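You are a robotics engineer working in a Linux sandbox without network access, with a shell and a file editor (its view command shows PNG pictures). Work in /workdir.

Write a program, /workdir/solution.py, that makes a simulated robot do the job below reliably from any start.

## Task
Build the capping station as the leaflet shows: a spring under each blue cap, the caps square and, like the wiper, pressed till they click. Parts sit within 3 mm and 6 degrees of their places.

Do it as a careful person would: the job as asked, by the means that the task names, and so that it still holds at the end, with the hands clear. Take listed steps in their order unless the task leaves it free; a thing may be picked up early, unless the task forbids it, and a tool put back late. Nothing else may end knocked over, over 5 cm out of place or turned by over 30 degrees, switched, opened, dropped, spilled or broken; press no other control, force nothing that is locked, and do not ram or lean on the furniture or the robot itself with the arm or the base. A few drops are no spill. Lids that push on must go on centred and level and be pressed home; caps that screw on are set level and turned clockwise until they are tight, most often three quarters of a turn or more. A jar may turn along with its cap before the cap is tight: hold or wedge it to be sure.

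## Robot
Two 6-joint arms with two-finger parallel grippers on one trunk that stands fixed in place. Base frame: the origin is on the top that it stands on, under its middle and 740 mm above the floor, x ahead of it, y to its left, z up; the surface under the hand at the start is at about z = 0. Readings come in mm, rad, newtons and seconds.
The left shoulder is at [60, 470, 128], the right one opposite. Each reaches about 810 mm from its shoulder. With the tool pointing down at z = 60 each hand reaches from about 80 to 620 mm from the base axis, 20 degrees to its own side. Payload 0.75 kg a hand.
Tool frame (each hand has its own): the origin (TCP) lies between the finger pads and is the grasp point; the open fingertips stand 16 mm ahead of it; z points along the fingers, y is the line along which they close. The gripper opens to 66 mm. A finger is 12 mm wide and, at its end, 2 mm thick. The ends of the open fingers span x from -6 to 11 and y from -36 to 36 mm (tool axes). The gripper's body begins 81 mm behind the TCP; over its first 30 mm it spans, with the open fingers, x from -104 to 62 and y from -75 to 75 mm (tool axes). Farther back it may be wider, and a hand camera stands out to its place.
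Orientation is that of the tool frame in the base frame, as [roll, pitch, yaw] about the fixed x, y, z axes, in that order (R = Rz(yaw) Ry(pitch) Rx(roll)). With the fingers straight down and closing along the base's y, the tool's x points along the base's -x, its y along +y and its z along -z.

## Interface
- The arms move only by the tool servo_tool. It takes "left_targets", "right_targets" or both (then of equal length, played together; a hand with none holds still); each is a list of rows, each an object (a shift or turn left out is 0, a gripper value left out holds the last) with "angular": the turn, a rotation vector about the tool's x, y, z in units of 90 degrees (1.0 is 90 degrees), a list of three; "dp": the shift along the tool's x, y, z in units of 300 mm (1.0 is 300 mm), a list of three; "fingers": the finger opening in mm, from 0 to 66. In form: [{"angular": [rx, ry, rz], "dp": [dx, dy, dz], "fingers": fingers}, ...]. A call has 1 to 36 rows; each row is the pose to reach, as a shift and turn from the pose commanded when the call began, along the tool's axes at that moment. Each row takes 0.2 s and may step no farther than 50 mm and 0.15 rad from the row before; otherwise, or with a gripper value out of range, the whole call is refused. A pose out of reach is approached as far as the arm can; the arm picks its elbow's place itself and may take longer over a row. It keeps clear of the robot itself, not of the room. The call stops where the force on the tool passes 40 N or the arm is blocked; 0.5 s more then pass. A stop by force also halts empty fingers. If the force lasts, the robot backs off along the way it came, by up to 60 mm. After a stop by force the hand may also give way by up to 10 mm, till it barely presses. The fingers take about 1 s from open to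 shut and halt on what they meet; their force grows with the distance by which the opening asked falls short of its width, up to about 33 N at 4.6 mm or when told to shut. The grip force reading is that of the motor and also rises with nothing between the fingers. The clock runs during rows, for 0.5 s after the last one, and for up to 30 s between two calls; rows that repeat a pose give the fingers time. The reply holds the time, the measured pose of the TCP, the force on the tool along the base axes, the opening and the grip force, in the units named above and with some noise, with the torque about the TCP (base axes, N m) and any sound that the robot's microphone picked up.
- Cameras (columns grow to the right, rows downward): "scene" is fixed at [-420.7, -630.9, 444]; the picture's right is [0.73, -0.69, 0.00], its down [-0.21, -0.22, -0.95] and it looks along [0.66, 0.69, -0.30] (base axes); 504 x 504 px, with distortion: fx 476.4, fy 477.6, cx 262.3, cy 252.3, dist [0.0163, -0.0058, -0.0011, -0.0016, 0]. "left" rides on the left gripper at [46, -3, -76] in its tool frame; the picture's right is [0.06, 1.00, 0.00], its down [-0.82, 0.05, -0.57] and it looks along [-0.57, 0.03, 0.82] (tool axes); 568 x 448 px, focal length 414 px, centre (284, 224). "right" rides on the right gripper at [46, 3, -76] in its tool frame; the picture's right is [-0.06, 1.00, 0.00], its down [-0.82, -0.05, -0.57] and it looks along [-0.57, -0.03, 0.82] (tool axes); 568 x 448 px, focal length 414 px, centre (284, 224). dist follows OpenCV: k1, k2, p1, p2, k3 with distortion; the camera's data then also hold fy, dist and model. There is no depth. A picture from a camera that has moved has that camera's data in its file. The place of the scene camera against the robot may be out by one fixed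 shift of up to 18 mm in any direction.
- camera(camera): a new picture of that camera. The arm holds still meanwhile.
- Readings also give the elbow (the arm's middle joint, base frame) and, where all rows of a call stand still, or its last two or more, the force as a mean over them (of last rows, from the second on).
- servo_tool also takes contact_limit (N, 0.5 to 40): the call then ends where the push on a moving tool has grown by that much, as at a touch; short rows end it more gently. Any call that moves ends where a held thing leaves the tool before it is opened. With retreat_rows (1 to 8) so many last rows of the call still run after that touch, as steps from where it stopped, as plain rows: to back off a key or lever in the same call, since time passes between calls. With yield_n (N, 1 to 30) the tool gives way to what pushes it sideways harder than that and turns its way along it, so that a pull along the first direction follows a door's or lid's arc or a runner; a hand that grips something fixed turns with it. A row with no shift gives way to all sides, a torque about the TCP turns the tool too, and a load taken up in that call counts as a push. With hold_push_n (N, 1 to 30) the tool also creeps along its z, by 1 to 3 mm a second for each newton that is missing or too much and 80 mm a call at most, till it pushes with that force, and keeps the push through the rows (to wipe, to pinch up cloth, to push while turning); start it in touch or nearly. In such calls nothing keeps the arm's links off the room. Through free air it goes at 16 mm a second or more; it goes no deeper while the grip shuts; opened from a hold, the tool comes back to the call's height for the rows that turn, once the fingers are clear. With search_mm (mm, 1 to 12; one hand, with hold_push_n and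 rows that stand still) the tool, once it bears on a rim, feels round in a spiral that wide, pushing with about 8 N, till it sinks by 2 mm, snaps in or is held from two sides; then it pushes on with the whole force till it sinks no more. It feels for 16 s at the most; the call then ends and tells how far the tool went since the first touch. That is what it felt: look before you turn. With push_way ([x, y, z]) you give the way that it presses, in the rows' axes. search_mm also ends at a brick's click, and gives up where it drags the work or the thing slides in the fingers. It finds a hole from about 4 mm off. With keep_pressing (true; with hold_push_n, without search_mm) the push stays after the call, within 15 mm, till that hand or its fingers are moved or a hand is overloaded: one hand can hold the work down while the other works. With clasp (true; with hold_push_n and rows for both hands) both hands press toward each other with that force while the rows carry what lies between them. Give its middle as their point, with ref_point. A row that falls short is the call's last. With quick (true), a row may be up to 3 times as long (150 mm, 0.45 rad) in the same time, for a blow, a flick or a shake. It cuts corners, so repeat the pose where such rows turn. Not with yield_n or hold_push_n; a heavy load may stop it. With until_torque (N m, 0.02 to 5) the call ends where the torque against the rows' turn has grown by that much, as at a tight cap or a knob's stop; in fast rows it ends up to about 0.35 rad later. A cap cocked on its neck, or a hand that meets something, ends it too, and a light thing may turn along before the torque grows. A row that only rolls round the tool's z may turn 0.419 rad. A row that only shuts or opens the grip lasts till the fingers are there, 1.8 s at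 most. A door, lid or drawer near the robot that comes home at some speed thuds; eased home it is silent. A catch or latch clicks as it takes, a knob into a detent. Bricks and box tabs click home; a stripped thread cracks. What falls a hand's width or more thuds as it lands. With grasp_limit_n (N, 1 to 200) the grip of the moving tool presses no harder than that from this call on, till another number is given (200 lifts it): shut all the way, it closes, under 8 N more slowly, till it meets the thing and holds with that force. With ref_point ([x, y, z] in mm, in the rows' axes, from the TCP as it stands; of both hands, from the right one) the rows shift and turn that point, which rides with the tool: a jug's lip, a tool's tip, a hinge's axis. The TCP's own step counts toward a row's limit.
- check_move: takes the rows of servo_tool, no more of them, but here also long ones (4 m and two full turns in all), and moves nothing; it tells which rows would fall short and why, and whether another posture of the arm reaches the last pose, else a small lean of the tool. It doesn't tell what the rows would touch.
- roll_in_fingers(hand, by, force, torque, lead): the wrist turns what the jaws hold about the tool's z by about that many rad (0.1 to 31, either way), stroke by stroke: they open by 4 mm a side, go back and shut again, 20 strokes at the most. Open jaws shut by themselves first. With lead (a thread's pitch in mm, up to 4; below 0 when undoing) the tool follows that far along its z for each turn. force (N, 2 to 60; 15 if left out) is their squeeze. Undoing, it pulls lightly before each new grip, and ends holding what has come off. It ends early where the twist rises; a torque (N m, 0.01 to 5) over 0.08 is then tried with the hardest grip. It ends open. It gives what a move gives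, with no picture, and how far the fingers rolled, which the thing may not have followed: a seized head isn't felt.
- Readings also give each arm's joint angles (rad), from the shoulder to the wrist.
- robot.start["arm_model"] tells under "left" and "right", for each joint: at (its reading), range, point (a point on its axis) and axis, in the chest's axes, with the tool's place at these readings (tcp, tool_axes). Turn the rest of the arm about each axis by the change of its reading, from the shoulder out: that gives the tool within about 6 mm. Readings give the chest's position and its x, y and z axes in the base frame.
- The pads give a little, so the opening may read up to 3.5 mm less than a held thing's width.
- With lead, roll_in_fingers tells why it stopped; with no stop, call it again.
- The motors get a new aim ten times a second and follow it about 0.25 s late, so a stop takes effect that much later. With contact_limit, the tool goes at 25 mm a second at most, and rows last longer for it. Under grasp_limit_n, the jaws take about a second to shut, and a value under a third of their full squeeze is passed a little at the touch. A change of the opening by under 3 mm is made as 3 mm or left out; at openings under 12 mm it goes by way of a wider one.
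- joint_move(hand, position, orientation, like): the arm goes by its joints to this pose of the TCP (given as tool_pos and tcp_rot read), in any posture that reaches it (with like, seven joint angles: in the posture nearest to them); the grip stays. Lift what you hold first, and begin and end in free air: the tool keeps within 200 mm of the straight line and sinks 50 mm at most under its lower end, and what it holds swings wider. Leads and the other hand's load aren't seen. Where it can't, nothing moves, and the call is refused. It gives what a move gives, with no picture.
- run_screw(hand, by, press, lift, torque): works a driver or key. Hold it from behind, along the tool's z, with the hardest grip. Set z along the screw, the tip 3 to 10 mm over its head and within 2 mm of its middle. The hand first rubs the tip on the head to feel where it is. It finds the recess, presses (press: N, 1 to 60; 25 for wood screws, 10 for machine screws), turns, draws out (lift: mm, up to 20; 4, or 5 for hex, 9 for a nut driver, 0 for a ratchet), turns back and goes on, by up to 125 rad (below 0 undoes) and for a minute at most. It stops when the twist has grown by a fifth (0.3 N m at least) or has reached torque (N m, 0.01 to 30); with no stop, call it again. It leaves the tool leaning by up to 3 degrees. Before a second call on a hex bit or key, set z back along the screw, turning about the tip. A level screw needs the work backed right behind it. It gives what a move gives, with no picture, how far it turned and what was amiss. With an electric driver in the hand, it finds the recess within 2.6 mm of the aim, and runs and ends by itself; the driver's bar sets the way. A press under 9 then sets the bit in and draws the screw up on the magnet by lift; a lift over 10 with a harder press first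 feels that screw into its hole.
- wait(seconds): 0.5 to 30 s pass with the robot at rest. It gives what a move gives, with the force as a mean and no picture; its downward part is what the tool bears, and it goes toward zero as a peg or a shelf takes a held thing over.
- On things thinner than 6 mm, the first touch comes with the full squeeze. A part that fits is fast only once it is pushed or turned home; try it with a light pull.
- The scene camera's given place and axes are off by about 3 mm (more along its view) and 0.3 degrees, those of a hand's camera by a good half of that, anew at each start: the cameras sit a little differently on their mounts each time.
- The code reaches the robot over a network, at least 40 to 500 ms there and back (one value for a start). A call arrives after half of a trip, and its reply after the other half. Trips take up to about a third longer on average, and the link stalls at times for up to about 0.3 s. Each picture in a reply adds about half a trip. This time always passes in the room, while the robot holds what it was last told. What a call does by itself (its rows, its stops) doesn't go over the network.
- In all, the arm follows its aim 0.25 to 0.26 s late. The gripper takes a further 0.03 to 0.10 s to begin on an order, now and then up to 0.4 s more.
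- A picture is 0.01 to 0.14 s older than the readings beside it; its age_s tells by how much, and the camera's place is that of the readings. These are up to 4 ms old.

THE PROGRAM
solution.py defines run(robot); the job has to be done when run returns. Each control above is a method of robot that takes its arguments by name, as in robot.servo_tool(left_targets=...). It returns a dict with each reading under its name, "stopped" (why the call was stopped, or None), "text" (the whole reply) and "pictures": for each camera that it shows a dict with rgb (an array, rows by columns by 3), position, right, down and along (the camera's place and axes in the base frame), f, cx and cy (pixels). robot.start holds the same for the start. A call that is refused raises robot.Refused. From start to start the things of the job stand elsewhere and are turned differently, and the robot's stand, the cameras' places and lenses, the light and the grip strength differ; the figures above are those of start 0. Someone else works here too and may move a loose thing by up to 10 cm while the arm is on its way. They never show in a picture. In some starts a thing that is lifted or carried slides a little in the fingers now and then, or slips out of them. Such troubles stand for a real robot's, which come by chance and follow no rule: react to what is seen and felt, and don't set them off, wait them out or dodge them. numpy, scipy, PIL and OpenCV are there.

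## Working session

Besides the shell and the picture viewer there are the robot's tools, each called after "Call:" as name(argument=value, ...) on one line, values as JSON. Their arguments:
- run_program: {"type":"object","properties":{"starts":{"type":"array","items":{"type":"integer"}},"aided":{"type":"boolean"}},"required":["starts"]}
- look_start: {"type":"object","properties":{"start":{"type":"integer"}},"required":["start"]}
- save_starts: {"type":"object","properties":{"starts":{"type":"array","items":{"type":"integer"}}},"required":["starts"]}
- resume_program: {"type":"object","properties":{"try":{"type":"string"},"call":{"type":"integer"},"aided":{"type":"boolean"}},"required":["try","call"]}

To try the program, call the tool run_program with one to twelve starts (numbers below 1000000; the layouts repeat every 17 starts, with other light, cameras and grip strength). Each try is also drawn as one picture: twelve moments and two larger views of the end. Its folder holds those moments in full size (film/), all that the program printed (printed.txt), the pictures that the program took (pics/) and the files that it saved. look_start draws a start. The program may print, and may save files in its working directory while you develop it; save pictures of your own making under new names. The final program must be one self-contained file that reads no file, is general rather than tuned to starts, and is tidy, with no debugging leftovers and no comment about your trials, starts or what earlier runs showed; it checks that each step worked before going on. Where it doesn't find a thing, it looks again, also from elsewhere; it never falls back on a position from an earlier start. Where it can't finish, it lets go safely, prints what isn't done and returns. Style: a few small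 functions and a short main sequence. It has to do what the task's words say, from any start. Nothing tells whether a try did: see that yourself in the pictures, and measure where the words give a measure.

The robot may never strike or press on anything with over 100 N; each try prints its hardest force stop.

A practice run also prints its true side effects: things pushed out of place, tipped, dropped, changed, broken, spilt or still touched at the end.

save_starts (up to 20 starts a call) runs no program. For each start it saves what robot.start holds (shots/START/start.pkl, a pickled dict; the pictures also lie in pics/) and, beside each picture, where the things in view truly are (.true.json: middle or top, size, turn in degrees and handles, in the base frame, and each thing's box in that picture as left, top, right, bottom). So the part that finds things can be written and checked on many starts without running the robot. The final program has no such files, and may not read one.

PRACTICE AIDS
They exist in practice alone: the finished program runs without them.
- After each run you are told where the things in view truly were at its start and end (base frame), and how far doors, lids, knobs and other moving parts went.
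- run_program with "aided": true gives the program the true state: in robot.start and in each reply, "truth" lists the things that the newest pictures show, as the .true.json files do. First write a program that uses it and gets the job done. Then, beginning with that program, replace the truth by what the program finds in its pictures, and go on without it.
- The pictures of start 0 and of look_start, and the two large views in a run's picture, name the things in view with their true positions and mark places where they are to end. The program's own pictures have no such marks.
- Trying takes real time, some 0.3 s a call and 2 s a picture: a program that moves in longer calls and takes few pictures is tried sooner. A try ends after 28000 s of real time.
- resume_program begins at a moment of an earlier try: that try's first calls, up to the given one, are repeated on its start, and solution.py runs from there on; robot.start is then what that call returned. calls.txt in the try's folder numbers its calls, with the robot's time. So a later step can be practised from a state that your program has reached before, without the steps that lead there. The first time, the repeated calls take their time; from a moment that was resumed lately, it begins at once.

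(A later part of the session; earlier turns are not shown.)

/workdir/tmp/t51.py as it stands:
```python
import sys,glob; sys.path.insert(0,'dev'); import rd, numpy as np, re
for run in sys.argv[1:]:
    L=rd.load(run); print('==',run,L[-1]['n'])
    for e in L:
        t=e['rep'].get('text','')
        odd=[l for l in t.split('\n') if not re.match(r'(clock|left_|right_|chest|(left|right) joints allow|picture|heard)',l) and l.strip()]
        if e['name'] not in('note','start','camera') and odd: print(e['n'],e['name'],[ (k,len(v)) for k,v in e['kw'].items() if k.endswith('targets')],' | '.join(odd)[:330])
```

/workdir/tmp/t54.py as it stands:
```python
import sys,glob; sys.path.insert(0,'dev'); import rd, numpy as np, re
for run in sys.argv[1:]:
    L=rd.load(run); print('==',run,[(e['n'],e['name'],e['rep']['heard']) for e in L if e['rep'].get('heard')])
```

```bash
cd /workdir && export OMP_NUM_THREADS=1 OPENBLAS_NUM_THREADS=1; python tmp/t54.py $(ls -d runs/029_* | cut -c6-) | sed "s/'servo_tool', //g" | cut -c1-200; python tmp/t51.py $(ls -d runs/029_* | cut -c6-) | cut -c1-220 | head -60
```

```text
== 029_start313 [(238, 'snap'), (406, 'snap'), (431, 'snap'), (457, 'snap'), (478, 'snap')]
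== 029_start400 [(225, 'snap'), (374, 'snap'), (398, 'snap'), (419, 'snap'), (445, 'snap')]
== 029_start401 [(278, 'snap'), (521, 'snap'), (549, 'snap'), (577, 'snap'), (597, 'snap')]
== 029_start402 [(279, 'snap'), (442, 'snap'), (466, 'snap'), (488, 'snap'), (516, 'snap')]
== 029_start403 [(225, 'snap'), (369, 'snap'), (397, 'snap'), (419, 'snap'), (442, 'snap')]
== 029_start404 [(230, 'snap'), (389, 'snap'), (412, 'snap'), (450, 'snap'), (478, 'snap')]
== 029_start405 [(258, 'snap'), (438, 'snap'), (459, 'snap'), (483, 'snap'), (505, 'snap')]
== 029_start406 [(247, 'snap'), (404, 'snap'), (427, 'snap'), (455, 'snap'), (477, 'snap')]
== 029_start407 [(237, 'snap'), (383, 'snap'), (407, 'snap'), (430, 'snap'), (459, 'snap')]
== 029_start408 [(226, 'snap'), (383, 'snap'), (403, 'snap'), (429, 'snap'), (451, 'snap')]
== 029_start409 [(264, 'snap'), (410, 'snap'), (435, 'snap'), (458, 'snap'), (480, 'snap')]
== 029_start313 488
== 029_start400 455
== 029_start401 607
424 servo_tool [('right_targets', 26)] stopped in row 26 (right hand): the force on the tool changed by as much as was asked; the commanded pose now lies on the row's line, as far along as the tool got
== 029_start402 527
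246 servo_tool [('left_targets', 26)] stopped in row 26 (left hand): the force on the tool changed by as much as was asked; the commanded pose now lies on the row's line, as far along as the tool got
== 029_start403 453
== 029_start404 489
== 029_start405 515
== 029_start406 487
== 029_start407 470
== 029_start408 461
== 029_start409 490
```

View /workdir/runs/029_start406/film.png

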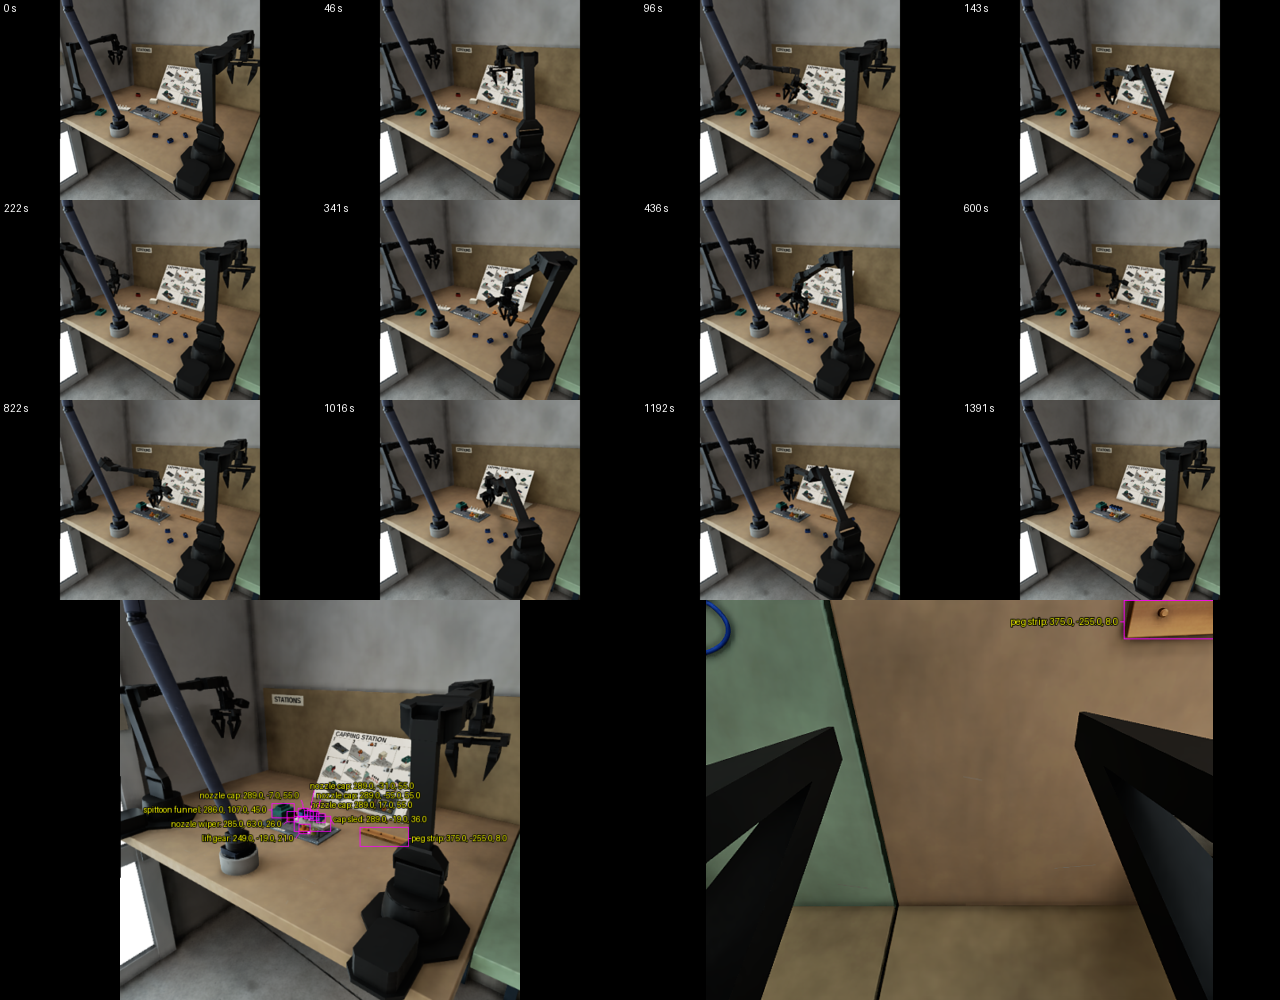

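Call:
run_program(starts=[410,411,412,413,414,415,416,418,419,422,424], aided=false)

```text
start 410: the program ran to its end; ended at 1631 s after 557 calls; force stops 0; side effects: none; picture: runs/030_start410/film.png
truly, at the start (base frame, mm): lift gear middle [433.0, -60.0, 11.0], turned 149.0 degrees; waste ink pad middle [337.0, 447.0, 17.0], turned 144.0 degrees; spittoon funnel middle [240.0, 224.0, 15.0], turned 106.0 degrees; cap sled middle [359.0, 242.0, 17.0], turned 68.0 degrees; cap spring middle [159.0, -126.0, 8.0], turned -139.0 degrees; cap spring middle [308.0, 32.0, 18.0], turned -138.0 degrees; cap spring middle [93.0, -62.0, 8.0], turned 109.0 degrees; cap spring middle [475.0, -304.0, 8.0], turned 129.0 degrees; nozzle wiper middle [235.0, 436.0, 16.0], turned -95.0 degrees; nozzle cap middle [378.0, -130.0, 9.0], turned 125.0 degrees; nozzle cap middle [425.0, -190.0, 9.0], turned -154.0 degrees; nozzle cap middle [524.0, -202.0, 9.0], turned 165.0 degrees; peg strip middle [375.0, -255.0, 8.0], turned -90.0 degrees; station leaflet middle [626.0, 57.0, 133.0], turned -88.0 degrees
truly, at the end (base frame, mm): lift gear middle [249.0, -19.0, 21.0], turned 169.0 degrees; spittoon funnel middle [286.0, 107.0, 45.0], turned 90.0 degrees; cap sled middle [289.0, -19.0, 36.0], turned 90.0 degrees; cap spring middle [289.0, -55.0, 39.0], turned -61.0 degrees; cap spring middle [289.0, 16.0, 39.0], turned 147.0 degrees; nozzle wiper middle [285.0, 63.0, 26.0], turned -90.0 degrees; nozzle cap middle [289.0, -7.0, 55.0], turned -89.0 degrees; nozzle cap middle [289.0, -31.0, 55.0], turned 90.0 degrees; nozzle cap middle [289.0, 17.0, 55.0], turned -90.0 degrees; nozzle cap middle [289.0, -55.0, 55.0], turned -90.0 degrees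; peg strip middle [375.0, -255.0, 8.0], turned -90.0 degrees
552 The capping station is built.

start 411: the program ran to its end; ended at 1193 s after 445 calls; force stops 0; side effects: none; picture: runs/030_start411/film.png
truly, at the start (base frame, mm): lift gear middle [106.0, -61.0, 11.0], turned -157.0 degrees; cap sled middle [442.0, 358.0, 17.0], turned 97.0 degrees; cap spring middle [353.0, -102.0, 8.0], turned -159.0 degrees; cap spring middle [369.0, -16.0, 8.0], turned 97.0 degrees; cap spring middle [327.0, 110.0, 8.0], turned 93.0 degrees; cap spring middle [151.0, -327.0, 8.0], turned 68.0 degrees; nozzle wiper middle [202.0, 232.0, 16.0], turned 7.0 degrees; nozzle cap middle [142.0, -119.0, 9.0], turned -173.0 degrees; nozzle cap middle [389.0, -279.0, 9.0], turned 14.0 degrees; nozzle cap middle [337.0, 27.0, 9.0], turned 97.0 degrees; nozzle cap middle [231.0, -151.0, 9.0], turned 93.0 degrees; station leaflet middle [554.0, -16.0, 133.0], turned -85.0 degrees; peg strip middle [325.0, -255.0, 8.0], turned -90.0 degrees
truly, at the end (base frame, mm): lift gear middle [199.0, -19.0, 21.0], turned -146.0 degrees; spittoon funnel middle [236.0, 108.0, 45.0], turned 90.0 degrees; cap sled middle [239.0, -19.0, 36.0], turned 90.0 degrees; cap spring middle [239.0, -7.0, 39.0], turned -118.0 degrees; cap spring middle [238.0, -32.0, 39.0], turned 140.0 degrees; cap spring middle [239.0, -56.0, 39.0], turned 69.0 degrees; nozzle wiper middle [235.0, 63.0, 26.0], turned -90.0 degrees; nozzle cap middle [239.0, -55.0, 55.0], turned -90.0 degrees; nozzle cap middle [239.0, 17.0, 55.0], turned 90.0 degrees; nozzle cap middle [239.0, -7.0, 55.0], turned 90.0 degrees; nozzle cap middle [239.0, -31.0, 55.0], turned 90.0 degrees; peg strip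 middle [325.0, -255.0, 8.0], turned -90.0 degrees
441 The capping station is built.

start 412: the program ran to its end; ended at 1548 s after 568 calls; force stops 0; side effects: none; picture: runs/030_start412/film.png
truly, at the start (base frame, mm): waste ink pad middle [440.0, 111.0, 17.0], turned 161.0 degrees; spittoon funnel middle [178.0, 331.0, 15.0], turned -172.0 degrees; cap sled middle [429.0, 315.0, 17.0], turned -144.0 degrees; cap spring middle [481.0, -70.0, 8.0], turned -162.0 degrees; cap spring middle [291.0, -280.0, 8.0], turned 11.0 degrees; cap spring middle [482.0, -185.0, 8.0], turned 165.0 degrees; nozzle wiper middle [363.0, 206.0, 16.0], turned -61.0 degrees; nozzle cap middle [50.0, -75.0, 9.0], turned -90.0 degrees; nozzle cap middle [441.0, -260.0, 9.0], turned 151.0 degrees; nozzle cap middle [355.0, -427.0, 9.0], turned 40.0 degrees; nozzle cap middle [318.0, -335.0, 9.0], turned -18.0 degrees; station leaflet middle [615.0, 0.0, 133.0], turned -92.0 degrees; peg strip middle [375.0, -255.0, 8.0], turned -90.0 degrees
truly, at the end (base frame, mm): lift gear middle [249.0, -19.0, 21.0], turned -57.0 degrees; spittoon funnel middle [285.0, 106.0, 45.0], turned -90.0 degrees; cap sled middle [289.0, -19.0, 36.0], turned 90.0 degrees; cap spring middle [288.0, 16.0, 39.0], turned 69.0 degrees; cap spring middle [288.0, -8.0, 39.0], turned 36.0 degrees; nozzle wiper middle [285.0, 63.0, 26.0], turned -90.0 degrees; nozzle cap middle [289.0, -55.0, 55.0], turned -90.0 degrees; nozzle cap middle [289.0, -31.0, 55.0], turned -90.0 degrees; peg strip middle [375.0, -255.0, 8.0], turned -90.0 degrees
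564 The capping station is built.

start 413: the program ran to its end; ended at 1394 s after 530 calls; force stops 0; side effects: none; picture: runs/030_start413/film.png
truly, at the start (base frame, mm): lift gear middle [190.0, -238.0, 11.0], turned 53.0 degrees; waste ink pad middle [254.0, 335.0, 17.0], turned 121.0 degrees; spittoon funnel middle [264.0, 508.0, 15.0], turned 169.0 degrees; cap sled middle [356.0, 405.0, 17.0], turned -92.0 degrees; cap spring middle [237.0, -89.0, 8.0], turned 58.0 degrees; cap spring middle [213.0, 91.0, 18.0], turned -144.0 degrees; cap spring middle [60.0, -244.0, 8.0], turned -124.0 degrees; cap spring middle [77.0, -349.0, 8.0], turned -162.0 degrees; nozzle wiper middle [318.0, 214.0, 16.0], turned -174.0 degrees; nozzle cap middle [282.0, 95.0, 9.0], turned 125.0 degrees; nozzle cap middle [413.0, -170.0, 9.0], turned 171.0 degrees; nozzle cap middle [351.0, -18.0, 9.0], turned -1.0 degrees; nozzle cap middle [414.0, -234.0, 9.0], turned 71.0 degrees; station leaflet middle [535.0, 147.0, 133.0], turned -90.0 degrees; peg strip middle [275.0, -205.0, 8.0], turned -90.0 degrees
truly, at the end (base frame, mm): lift gear middle [149.0, 31.0, 21.0], turned 66.0 degrees; waste ink pad middle [185.0, 157.0, 27.0], turned 90.0 degrees; spittoon funnel middle [185.0, 156.0, 45.0], turned 90.0 degrees; cap sled middle [189.0, 30.0, 36.0], turned -90.0 degrees; cap spring middle [190.0, 18.0, 39.0], turned -23.0 degrees; cap spring middle [189.0, 42.0, 39.0], turned -96.0 degrees; cap spring middle [189.0, -5.0, 39.0], turned 135.0 degrees; nozzle wiper middle [185.0, 113.0, 26.0], turned 90.0 degrees; nozzle cap middle [189.0, 66.0, 55.0], turned 90.0 degrees; nozzle cap middle [189.0, 18.0, 55.0], turned -90.0 degrees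; nozzle cap middle [189.0, -6.0, 55.0], turned 90.0 degrees; nozzle cap middle [189.0, 42.0, 55.0], turned 91.0 degrees; peg strip middle [275.0, -205.0, 8.0], turned -90.0 degrees; station leaflet middle [535.0, 147.0, 133.0], turned -90.0 degrees
526 The capping station is built.

start 414: the program ran to its end; ended at 1588 s after 590 calls; force stops 0; side effects: none; picture: runs/030_start414/film.png
truly, at the start (base frame, mm): lift gear middle [415.0, -86.0, 11.0], turned 157.0 degrees; waste ink pad middle [413.0, 62.0, 17.0], turned 133.0 degrees; spittoon funnel middle [93.0, 62.0, 15.0], turned -34.0 degrees; cap sled middle [377.0, 270.0, 17.0], turned 70.0 degrees; cap spring middle [487.0, -206.0, 8.0], turned 29.0 degrees; cap spring middle [199.0, 7.0, 6.0], turned 95.0 degrees; cap spring middle [217.0, -137.0, 14.0], turned 33.0 degrees; cap spring middle [395.0, -170.0, 8.0], turned 11.0 degrees; nozzle wiper middle [286.0, 185.0, 16.0], turned -40.0 degrees; nozzle cap middle [225.0, -261.0, 9.0], turned -62.0 degrees; nozzle cap middle [279.0, -306.0, 9.0], turned 101.0 degrees; nozzle cap middle [326.0, -386.0, 9.0], turned 116.0 degrees; nozzle cap middle [140.0, -325.0, 9.0], turned 132.0 degrees; peg strip middle [375.0, -305.0, 8.0], turned -90.0 degrees; station leaflet middle [624.0, 22.0, 133.0], turned -91.0 degrees
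truly, at the end (base frame, mm): lift gear middle [249.0, -69.0, 21.0], turned -155.0 degrees; spittoon funnel middle [285.0, 57.0, 45.0], turned -90.0 degrees; cap sled middle [289.0, -69.0, 36.0], turned -90.0 degrees; cap spring middle [289.0, -106.0, 39.0], turned -120.0 degrees; nozzle wiper middle [285.0, 13.0, 26.0], turned -90.0 degrees; nozzle cap middle [289.0, -57.0, 55.0], turned -90.0 degrees; nozzle cap middle [289.0, -33.0, 55.0], turned 90.0 degrees; nozzle cap middle [289.0, -81.0, 55.0], turned 90.0 degrees; nozzle cap middle [289.0, -105.0, 55.0], turned 90.0 degrees; peg strip middle [375.0, -305.0, 8.0], turned -90.0 degrees
161 Trying again: the gear or something beside it has moved
585 The capping station is built.

start 415: the program ran to its end; ended at 1777 s after 566 calls; force stops 0; side effects: none; picture: runs/030_start415/film.png
truly, at the start (base frame, mm): lift gear middle [383.0, -100.0, 11.0], turned -87.0 degrees; waste ink pad middle [133.0, 317.0, 17.0], turned -163.0 degrees; spittoon funnel middle [79.0, 208.0, 15.0], turned -62.0 degrees; cap sled middle [503.0, 300.0, 17.0], turned -158.0 degrees; cap spring middle [353.0, -32.0, 8.0], turned 141.0 degrees; cap spring middle [310.0, -150.0, 8.0], turned -166.0 degrees; nozzle wiper middle [348.0, 303.0, 16.0], turned -47.0 degrees; nozzle cap middle [188.0, -194.0, 9.0], turned 125.0 degrees; nozzle cap middle [244.0, -347.0, 9.0], turned 87.0 degrees; nozzle cap middle [381.0, 92.0, 9.0], turned -12.0 degrees; nozzle cap middle [221.0, -287.0, 9.0], turned -154.0 degrees; station leaflet middle [540.0, -96.0, 133.0], turned -83.0 degrees; peg strip middle [375.0, -255.0, 8.0], turned -90.0 degrees
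truly, at the end (base frame, mm): lift gear middle [249.0, -19.0, 21.0], turned -95.0 degrees; spittoon funnel middle [285.0, 108.0, 45.0], turned -90.0 degrees; cap sled middle [289.0, -20.0, 36.0], turned 90.0 degrees; cap spring middle [288.0, -55.0, 39.0], turned -44.0 degrees; cap spring middle [289.0, -31.0, 39.0], turned -148.0 degrees; cap spring middle [288.0, -8.0, 39.0], turned -153.0 degrees; nozzle wiper middle [285.0, 63.0, 26.0], turned -90.0 degrees; nozzle cap middle [289.0, -56.0, 55.0], turned 90.0 degrees; nozzle cap middle [289.0, -32.0, 55.0], turned 90.0 degrees; nozzle cap middle [289.0, 16.0, 55.0], turned 90.0 degrees; nozzle cap middle [289.0, -8.0, 55.0], turned -90.0 degrees; peg strip middle [375.0, -255.0, 8.0], turned -90.0 degrees; station leaflet middle [540.0, -96.0, 133.0], turned -83.0 degrees
272 Trying again: the funnel or something beside it has moved
562 The capping station is built.

start 416: the program ran to its end; ended at 1268 s after 500 calls; force stops 0; side effects: none; picture: runs/030_start416/film.png
truly, at the start (base frame, mm): lift gear middle [146.0, -164.0, 11.0], turned 4.0 degrees; waste ink pad middle [409.0, 185.0, 17.0], turned -13.0 degrees; spittoon funnel middle [87.0, 167.0, 15.0], turned -118.0 degrees; cap sled middle [423.0, 32.0, 17.0], turned 51.0 degrees; cap spring middle [556.0, -325.0, 8.0], turned -9.0 degrees; cap spring middle [323.0, -306.0, 8.0], turned -13.0 degrees; cap spring middle [422.0, -138.0, 8.0], turned -102.0 degrees; nozzle wiper middle [422.0, 262.0, 16.0], turned -125.0 degrees; nozzle cap middle [335.0, -448.0, 9.0], turned -91.0 degrees; nozzle cap middle [283.0, -175.0, 9.0], turned -179.0 degrees; nozzle cap middle [467.0, -133.0, 9.0], turned 153.0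 degrees; nozzle cap middle [90.0, -332.0, 9.0], turned -23.0 degrees; peg strip middle [375.0, -255.0, 8.0], turned -90.0 degrees
truly, at the end (base frame, mm): lift gear middle [249.0, -19.0, 21.0], turned 2.0 degrees; spittoon funnel middle [285.0, 107.0, 45.0], turned -90.0 degrees; cap sled middle [289.0, -19.0, 36.0], turned -90.0 degrees; cap spring middle [289.0, -31.0, 39.0], turned -84.0 degrees; cap spring middle [289.0, -55.0, 39.0], turned -128.0 degrees; nozzle wiper middle [285.0, 63.0, 26.0], turned 90.0 degrees; nozzle cap middle [289.0, -7.0, 55.0], turned -90.0 degrees; nozzle cap middle [289.0, 17.0, 55.0], turned -89.0 degrees; nozzle cap middle [289.0, -31.0, 55.0], turned 90.0 degrees; nozzle cap middle [289.0, -55.0, 55.0], turned -90.0 degrees; peg strip middle [375.0, -255.0, 8.0], turned -90.0 degrees
496 The capping station is built.

start 418: the program ran to its end; ended at 1480 s after 547 calls; force stops 0; side effects: none; picture: runs/030_start418/film.png
truly, at the start (base frame, mm): lift gear middle [154.0, 7.0, 11.0], turned -141.0 degrees; waste ink pad middle [333.0, 298.0, 17.0], turned -82.0 degrees; spittoon funnel middle [107.0, 293.0, 15.0], turned 109.0 degrees; cap sled middle [423.0, 401.0, 17.0], turned 143.0 degrees; cap spring middle [387.0, 43.0, 8.0], turned 64.0 degrees; cap spring middle [273.0, -229.0, 8.0], turned 65.0 degrees; cap spring middle [401.0, -265.0, 6.0], turned -141.0 degrees; cap spring middle [99.0, -36.0, 8.0], turned -168.0 degrees; nozzle wiper middle [443.0, 34.0, 16.0], turned -172.0 degrees; nozzle cap middle [317.0, -381.0, 9.0], turned -83.0 degrees; nozzle cap middle [231.0, -101.0, 9.0], turned -29.0 degrees; nozzle cap middle [402.0, 131.0, 9.0], turned 75.0 degrees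; nozzle cap middle [218.0, -297.0, 9.0], turned -85.0 degrees; station leaflet middle [603.0, 99.0, 133.0], turned -86.0 degrees; peg strip middle [394.0, -209.0, 8.0], turned -55.0 degrees
truly, at the end (base frame, mm): lift gear middle [249.0, 31.0, 21.0], turned -146.0 degrees; spittoon funnel middle [286.0, 158.0, 45.0], turned -90.0 degrees; cap sled middle [289.0, 31.0, 36.0], turned 90.0 degrees; cap spring middle [289.0, 18.0, 39.0], turned 73.0 degrees; cap spring middle [289.0, -5.0, 39.0], turned 9.0 degrees; cap spring middle [289.0, 43.0, 39.0], turned 167.0 degrees; nozzle wiper middle [285.0, 113.0, 26.0], turned -90.0 degrees; nozzle cap middle [289.0, 19.0, 55.0], turned -90.0 degrees; nozzle cap middle [289.0, -5.0, 55.0], turned -90.0 degrees; nozzle cap middle [289.0, 67.0, 55.0], turned 90.0 degrees; nozzle cap middle [289.0, 43.0, 55.0], turned -90.0 degrees; peg strip middle [394.0, -209.0, 8.0], turned -55.0 degrees
487 Trying again: the cap or something beside it has moved
543 The capping station is built.

start 419: the program ran to its end; ended at 1465 s after 593 calls; force stops 0; side effects: none; picture: runs/030_start419/film.png
truly, at the start (base frame, mm): lift gear middle [192.0, -230.0, 11.0], turned -20.0 degrees; waste ink pad middle [212.0, 214.0, 17.0], turned 172.0 degrees; spittoon funnel middle [408.0, 426.0, 15.0], turned 13.0 degrees; cap sled middle [389.0, 262.0, 17.0], turned -85.0 degrees; cap spring middle [382.0, 42.0, 8.0], turned -17.0 degrees; cap spring middle [320.0, -163.0, 8.0], turned 40.0 degrees; cap spring middle [427.0, -404.0, 8.0], turned -175.0 degrees; cap spring middle [286.0, -41.0, 18.0], turned -131.0 degrees; nozzle wiper middle [200.0, 393.0, 16.0], turned 69.0 degrees; nozzle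 cap middle [203.0, -400.0, 9.0], turned -125.0 degrees; nozzle cap middle [288.0, -234.0, 9.0], turned -20.0 degrees; nozzle cap middle [271.0, -354.0, 9.0], turned -173.0 degrees; nozzle cap middle [246.0, -199.0, 9.0], turned -176.0 degrees; peg strip middle [375.0, -255.0, 8.0], turned -90.0 degrees
truly, at the end (base frame, mm): lift gear middle [249.0, -19.0, 21.0], turned 9.0 degrees; spittoon funnel middle [285.0, 106.0, 45.0], turned 90.0 degrees; cap sled middle [289.0, -19.0, 36.0], turned -90.0 degrees; cap spring middle [289.0, -55.0, 39.0], turned 113.0 degrees; cap spring middle [289.0, -7.0, 39.0], turned -10.0 degrees; cap spring middle [289.0, -31.0, 39.0], turned 167.0 degrees; cap spring middle [289.0, 17.0, 39.0], turned -42.0 degrees; nozzle wiper middle [285.0, 63.0, 26.0], turned -90.0 degrees; nozzle cap middle [289.0, -55.0, 55.0], turned 90.0 degrees; nozzle cap middle [289.0, -31.0, 55.0], turned 90.0 degrees; nozzle cap middle [289.0, 17.0, 55.0], turned -90.0 degrees; nozzle cap middle [289.0, -7.0, 55.0], turned -90.0 degrees; peg strip middle [375.0, -255.0, 8.0], turned -90.0 degrees
164 Trying again: the gear or something beside it has moved
277 Trying again: the wiper or something beside it has moved
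294 Trying again: the wiper or something beside it has moved
312 Trying again: the wiper cannot be put down as it is held
588 The capping station is built.

start 422: the program ran to its end; ended at 1400 s after 526 calls; force stops 0; side effects: none; picture: runs/030_start422/film.png
truly, at the start (base frame, mm): lift gear middle [126.0, -290.0, 11.0], turned 131.0 degrees; waste ink pad middle [390.0, 117.0, 17.0], turned 2.0 degrees; spittoon funnel middle [262.0, 226.0, 15.0], turned 167.0 degrees; cap sled middle [392.0, 322.0, 17.0], turned 161.0 degrees; cap spring middle [65.0, -125.0, 8.0], turned 173.0 degrees; cap spring middle [434.0, -223.0, 6.0], turned 101.0 degrees; cap spring middle [306.0, -56.0, 18.0], turned -145.0 degrees; cap spring middle [357.0, -300.0, 8.0], turned 14.0 degrees; nozzle wiper middle [184.0, 280.0, 16.0], turned -158.0 degrees; nozzle cap middle [248.0, -153.0, 9.0], turned 44.0 degrees; nozzle cap middle [414.0, -415.0, 9.0], turned 128.0 degrees; nozzle cap middle [207.0, -216.0, 9.0], turned -59.0 degrees; nozzle cap middle [303.0, -168.0, 9.0], turned -59.0 degrees; peg strip middle [453.0, -189.0, 8.0], turned -71.0 degrees; station leaflet middle [624.0, 29.0, 133.0], turned -90.0 degrees
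truly, at the end (base frame, mm): lift gear middle [249.0, -19.0, 21.0], turned 127.0 degrees; spittoon funnel middle [285.0, 107.0, 45.0], turned -90.0 degrees; cap sled middle [289.0, -19.0, 36.0], turned 90.0 degrees; cap spring middle [289.0, -31.0, 39.0], turned -128.0 degrees; cap spring middle [289.0, -56.0, 39.0], turned 69.0 degrees; cap spring middle [289.0, 17.0, 39.0], turned -82.0 degrees; cap spring middle [289.0, -8.0, 39.0], turned 79.0 degrees; nozzle wiper middle [285.0, 63.0, 26.0], turned 90.0 degrees; nozzle cap middle [289.0, 17.0, 55.0], turned 90.0 degrees; nozzle cap middle [289.0, -7.0, 55.0], turned -89.0 degrees; nozzle cap middle [289.0, -55.0, 55.0], turned 90.0 degrees; nozzle cap middle [289.0, -31.0, 55.0], turned -90.0 degrees; peg strip middle [453.0, -189.0, 8.0], turned -71.0 degrees
445 Trying again: the cap or something beside it has moved
522 The capping station is built.

start 424: the program ran to its end; ended at 1286 s after 482 calls; force stops 0; side effects: none; picture: runs/030_start424/film.png
truly, at the start (base frame, mm): lift gear middle [242.0, -194.0, 11.0], turned -92.0 degrees; waste ink pad middle [433.0, 419.0, 17.0], turned 140.0 degrees; spittoon funnel middle [160.0, 300.0, 15.0], turned -45.0 degrees; cap sled middle [347.0, 307.0, 17.0], turned 89.0 degrees; cap spring middle [277.0, -44.0, 14.0], turned 108.0 degrees; cap spring middle [180.0, -234.0, 8.0], turned 32.0 degrees; cap spring middle [420.0, -188.0, 8.0], turned -99.0 degrees; cap spring middle [371.0, -35.0, 8.0], turned 173.0 degrees; nozzle wiper middle [272.0, 382.0, 16.0], turned -22.0 degrees; nozzle cap middle [428.0, -233.0, 9.0], turned -30.0 degrees; nozzle cap middle [455.0, -19.0, 9.0], turned 164.0 degrees; nozzle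 cap middle [398.0, 49.0, 9.0], turned -54.0 degrees; nozzle cap middle [509.0, -343.0, 9.0], turned 4.0 degrees; station leaflet middle [597.0, 54.0, 133.0], turned -92.0 degrees; peg strip middle [375.0, -205.0, 8.0], turned -90.0 degrees
truly, at the end (base frame, mm): lift gear middle [249.0, 31.0, 21.0], turned -78.0 degrees; spittoon funnel middle [284.0, 158.0, 45.0], turned 90.0 degrees; cap sled middle [289.0, 30.0, 36.0], turned 90.0 degrees; cap spring middle [288.0, 67.0, 39.0], turned 168.0 degrees; cap spring middle [289.0, 18.0, 39.0], turned 143.0 degrees; cap spring middle [289.0, 42.0, 39.0], turned -154.0 degrees; cap spring middle [289.0, -5.0, 39.0], turned -175.0 degrees; nozzle wiper middle [285.0, 113.0, 26.0], turned -90.0 degrees; nozzle cap middle [289.0, 18.0, 55.0], turned 90.0 degrees; nozzle cap middle [289.0, -6.0, 55.0], turned -90.0 degrees; nozzle cap middle [289.0, 66.0, 55.0], turned -90.0 degrees; nozzle cap middle [289.0, 42.0, 55.0], turned -90.0 degrees; peg strip middle [375.0, -205.0, 8.0], turned -90.0 degrees
477 The capping station is built.
```

```bash
cd /workdir; cat dev/final.sh; cat dev/mk.sh; ls runs | tail -30; wc -l src/*.py
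```

```text
#!/bin/bash
# the final program: src without the debug prints
cd /workdir; cat src/*.py | grep -v '^ *print("    ' > solution.py; python -m py_compile solution.py && wc -l solution.py
#!/bin/bash
# mk.sh files... -> solution.py
cd /workdir; cat "$@" > solution.py; python -m py_compile solution.py && wc -l solution.py
028_start303
028_start305
028_start307
028_start309
028_start310
028_start313
028_start315
028_start316
029_start313
029_start400
029_start401
029_start402
029_start403
029_start404
029_start405
029_start406
029_start407
029_start408
029_start409
030_start410
030_start411
030_start412
030_start413
030_start414
030_start415
030_start416
030_start418
030_start419
030_start422
030_start424
   73 src/a_geom.py
  127 src/b_shapes.py
  111 src/c_parts.py
  205 src/d_vision.py
   46 src/e_arm0.py
  140 src/e_arm1.py
   89 src/f_calib.py
   91 src/g_room.py
  147 src/h_detect.py
  131 src/i_station0.py
  275 src/j_handling.py
  172 src/k_build.py
 1607 total
```

```bash
cd /workdir; export OMP_NUM_THREADS=1 OPENBLAS_NUM_THREADS=1; python tmp/t54.py $(ls -d runs/030_* | cut -c6-)
```

```text
== 030_start410 [(312, 'servo_tool', 'snap'), (475, 'servo_tool', 'snap'), (501, 'servo_tool', 'snap'), (524, 'servo_tool', 'snap'), (546, 'servo_tool', 'snap')]
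== 030_start411 [(226, 'servo_tool', 'snap'), (371, 'servo_tool', 'snap'), (392, 'servo_tool', 'snap'), (414, 'servo_tool', 'snap'), (435, 'servo_tool', 'snap')]
== 030_start412 [(306, 'servo_tool', 'snap'), (464, 'servo_tool', 'snap'), (490, 'servo_tool', 'snap'), (512, 'servo_tool', 'snap'), (558, 'servo_tool', 'snap')]
== 030_start413 [(250, 'servo_tool', 'snap'), (437, 'servo_tool', 'snap'), (469, 'servo_tool', 'snap'), (497, 'servo_tool', 'snap'), (520, 'servo_tool', 'snap')]
== 030_start414 [(270, 'servo_tool', 'snap'), (480, 'servo_tool', 'snap'), (507, 'servo_tool', 'snap'), (529, 'servo_tool', 'snap'), (579, 'servo_tool', 'snap')]
== 030_start415 [(322, 'servo_tool', 'snap'), (475, 'servo_tool', 'snap'), (507, 'servo_tool', 'snap'), (532, 'servo_tool', 'snap'), (556, 'servo_tool', 'snap')]
== 030_start416 [(230, 'servo_tool', 'snap'), (389, 'servo_tool', 'snap'), (417, 'servo_tool', 'snap'), (439, 'servo_tool', 'snap'), (490, 'servo_tool', 'snap')]
== 030_start418 [(234, 'servo_tool', 'snap'), (448, 'servo_tool', 'snap'), (475, 'servo_tool', 'snap'), (515, 'servo_tool', 'snap'), (537, 'servo_tool', 'snap')]
== 030_start419 [(345, 'servo_tool', 'snap'), (507, 'servo_tool', 'snap'), (532, 'servo_tool', 'snap'), (554, 'servo_tool', 'snap'), (582, 'servo_tool', 'snap')]
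== 030_start422 [(257, 'servo_tool', 'snap'), (433, 'servo_tool', 'snap'), (472, 'servo_tool', 'snap'), (494, 'servo_tool', 'snap'), (516, 'servo_tool', 'snap')]
== 030_start424 [(239, 'servo_tool', 'snap'), (395, 'servo_tool', 'snap'), (423, 'servo_tool', 'snap'), (448, 'servo_tool', 'snap'), (471, 'servo_tool', 'snap')]
```

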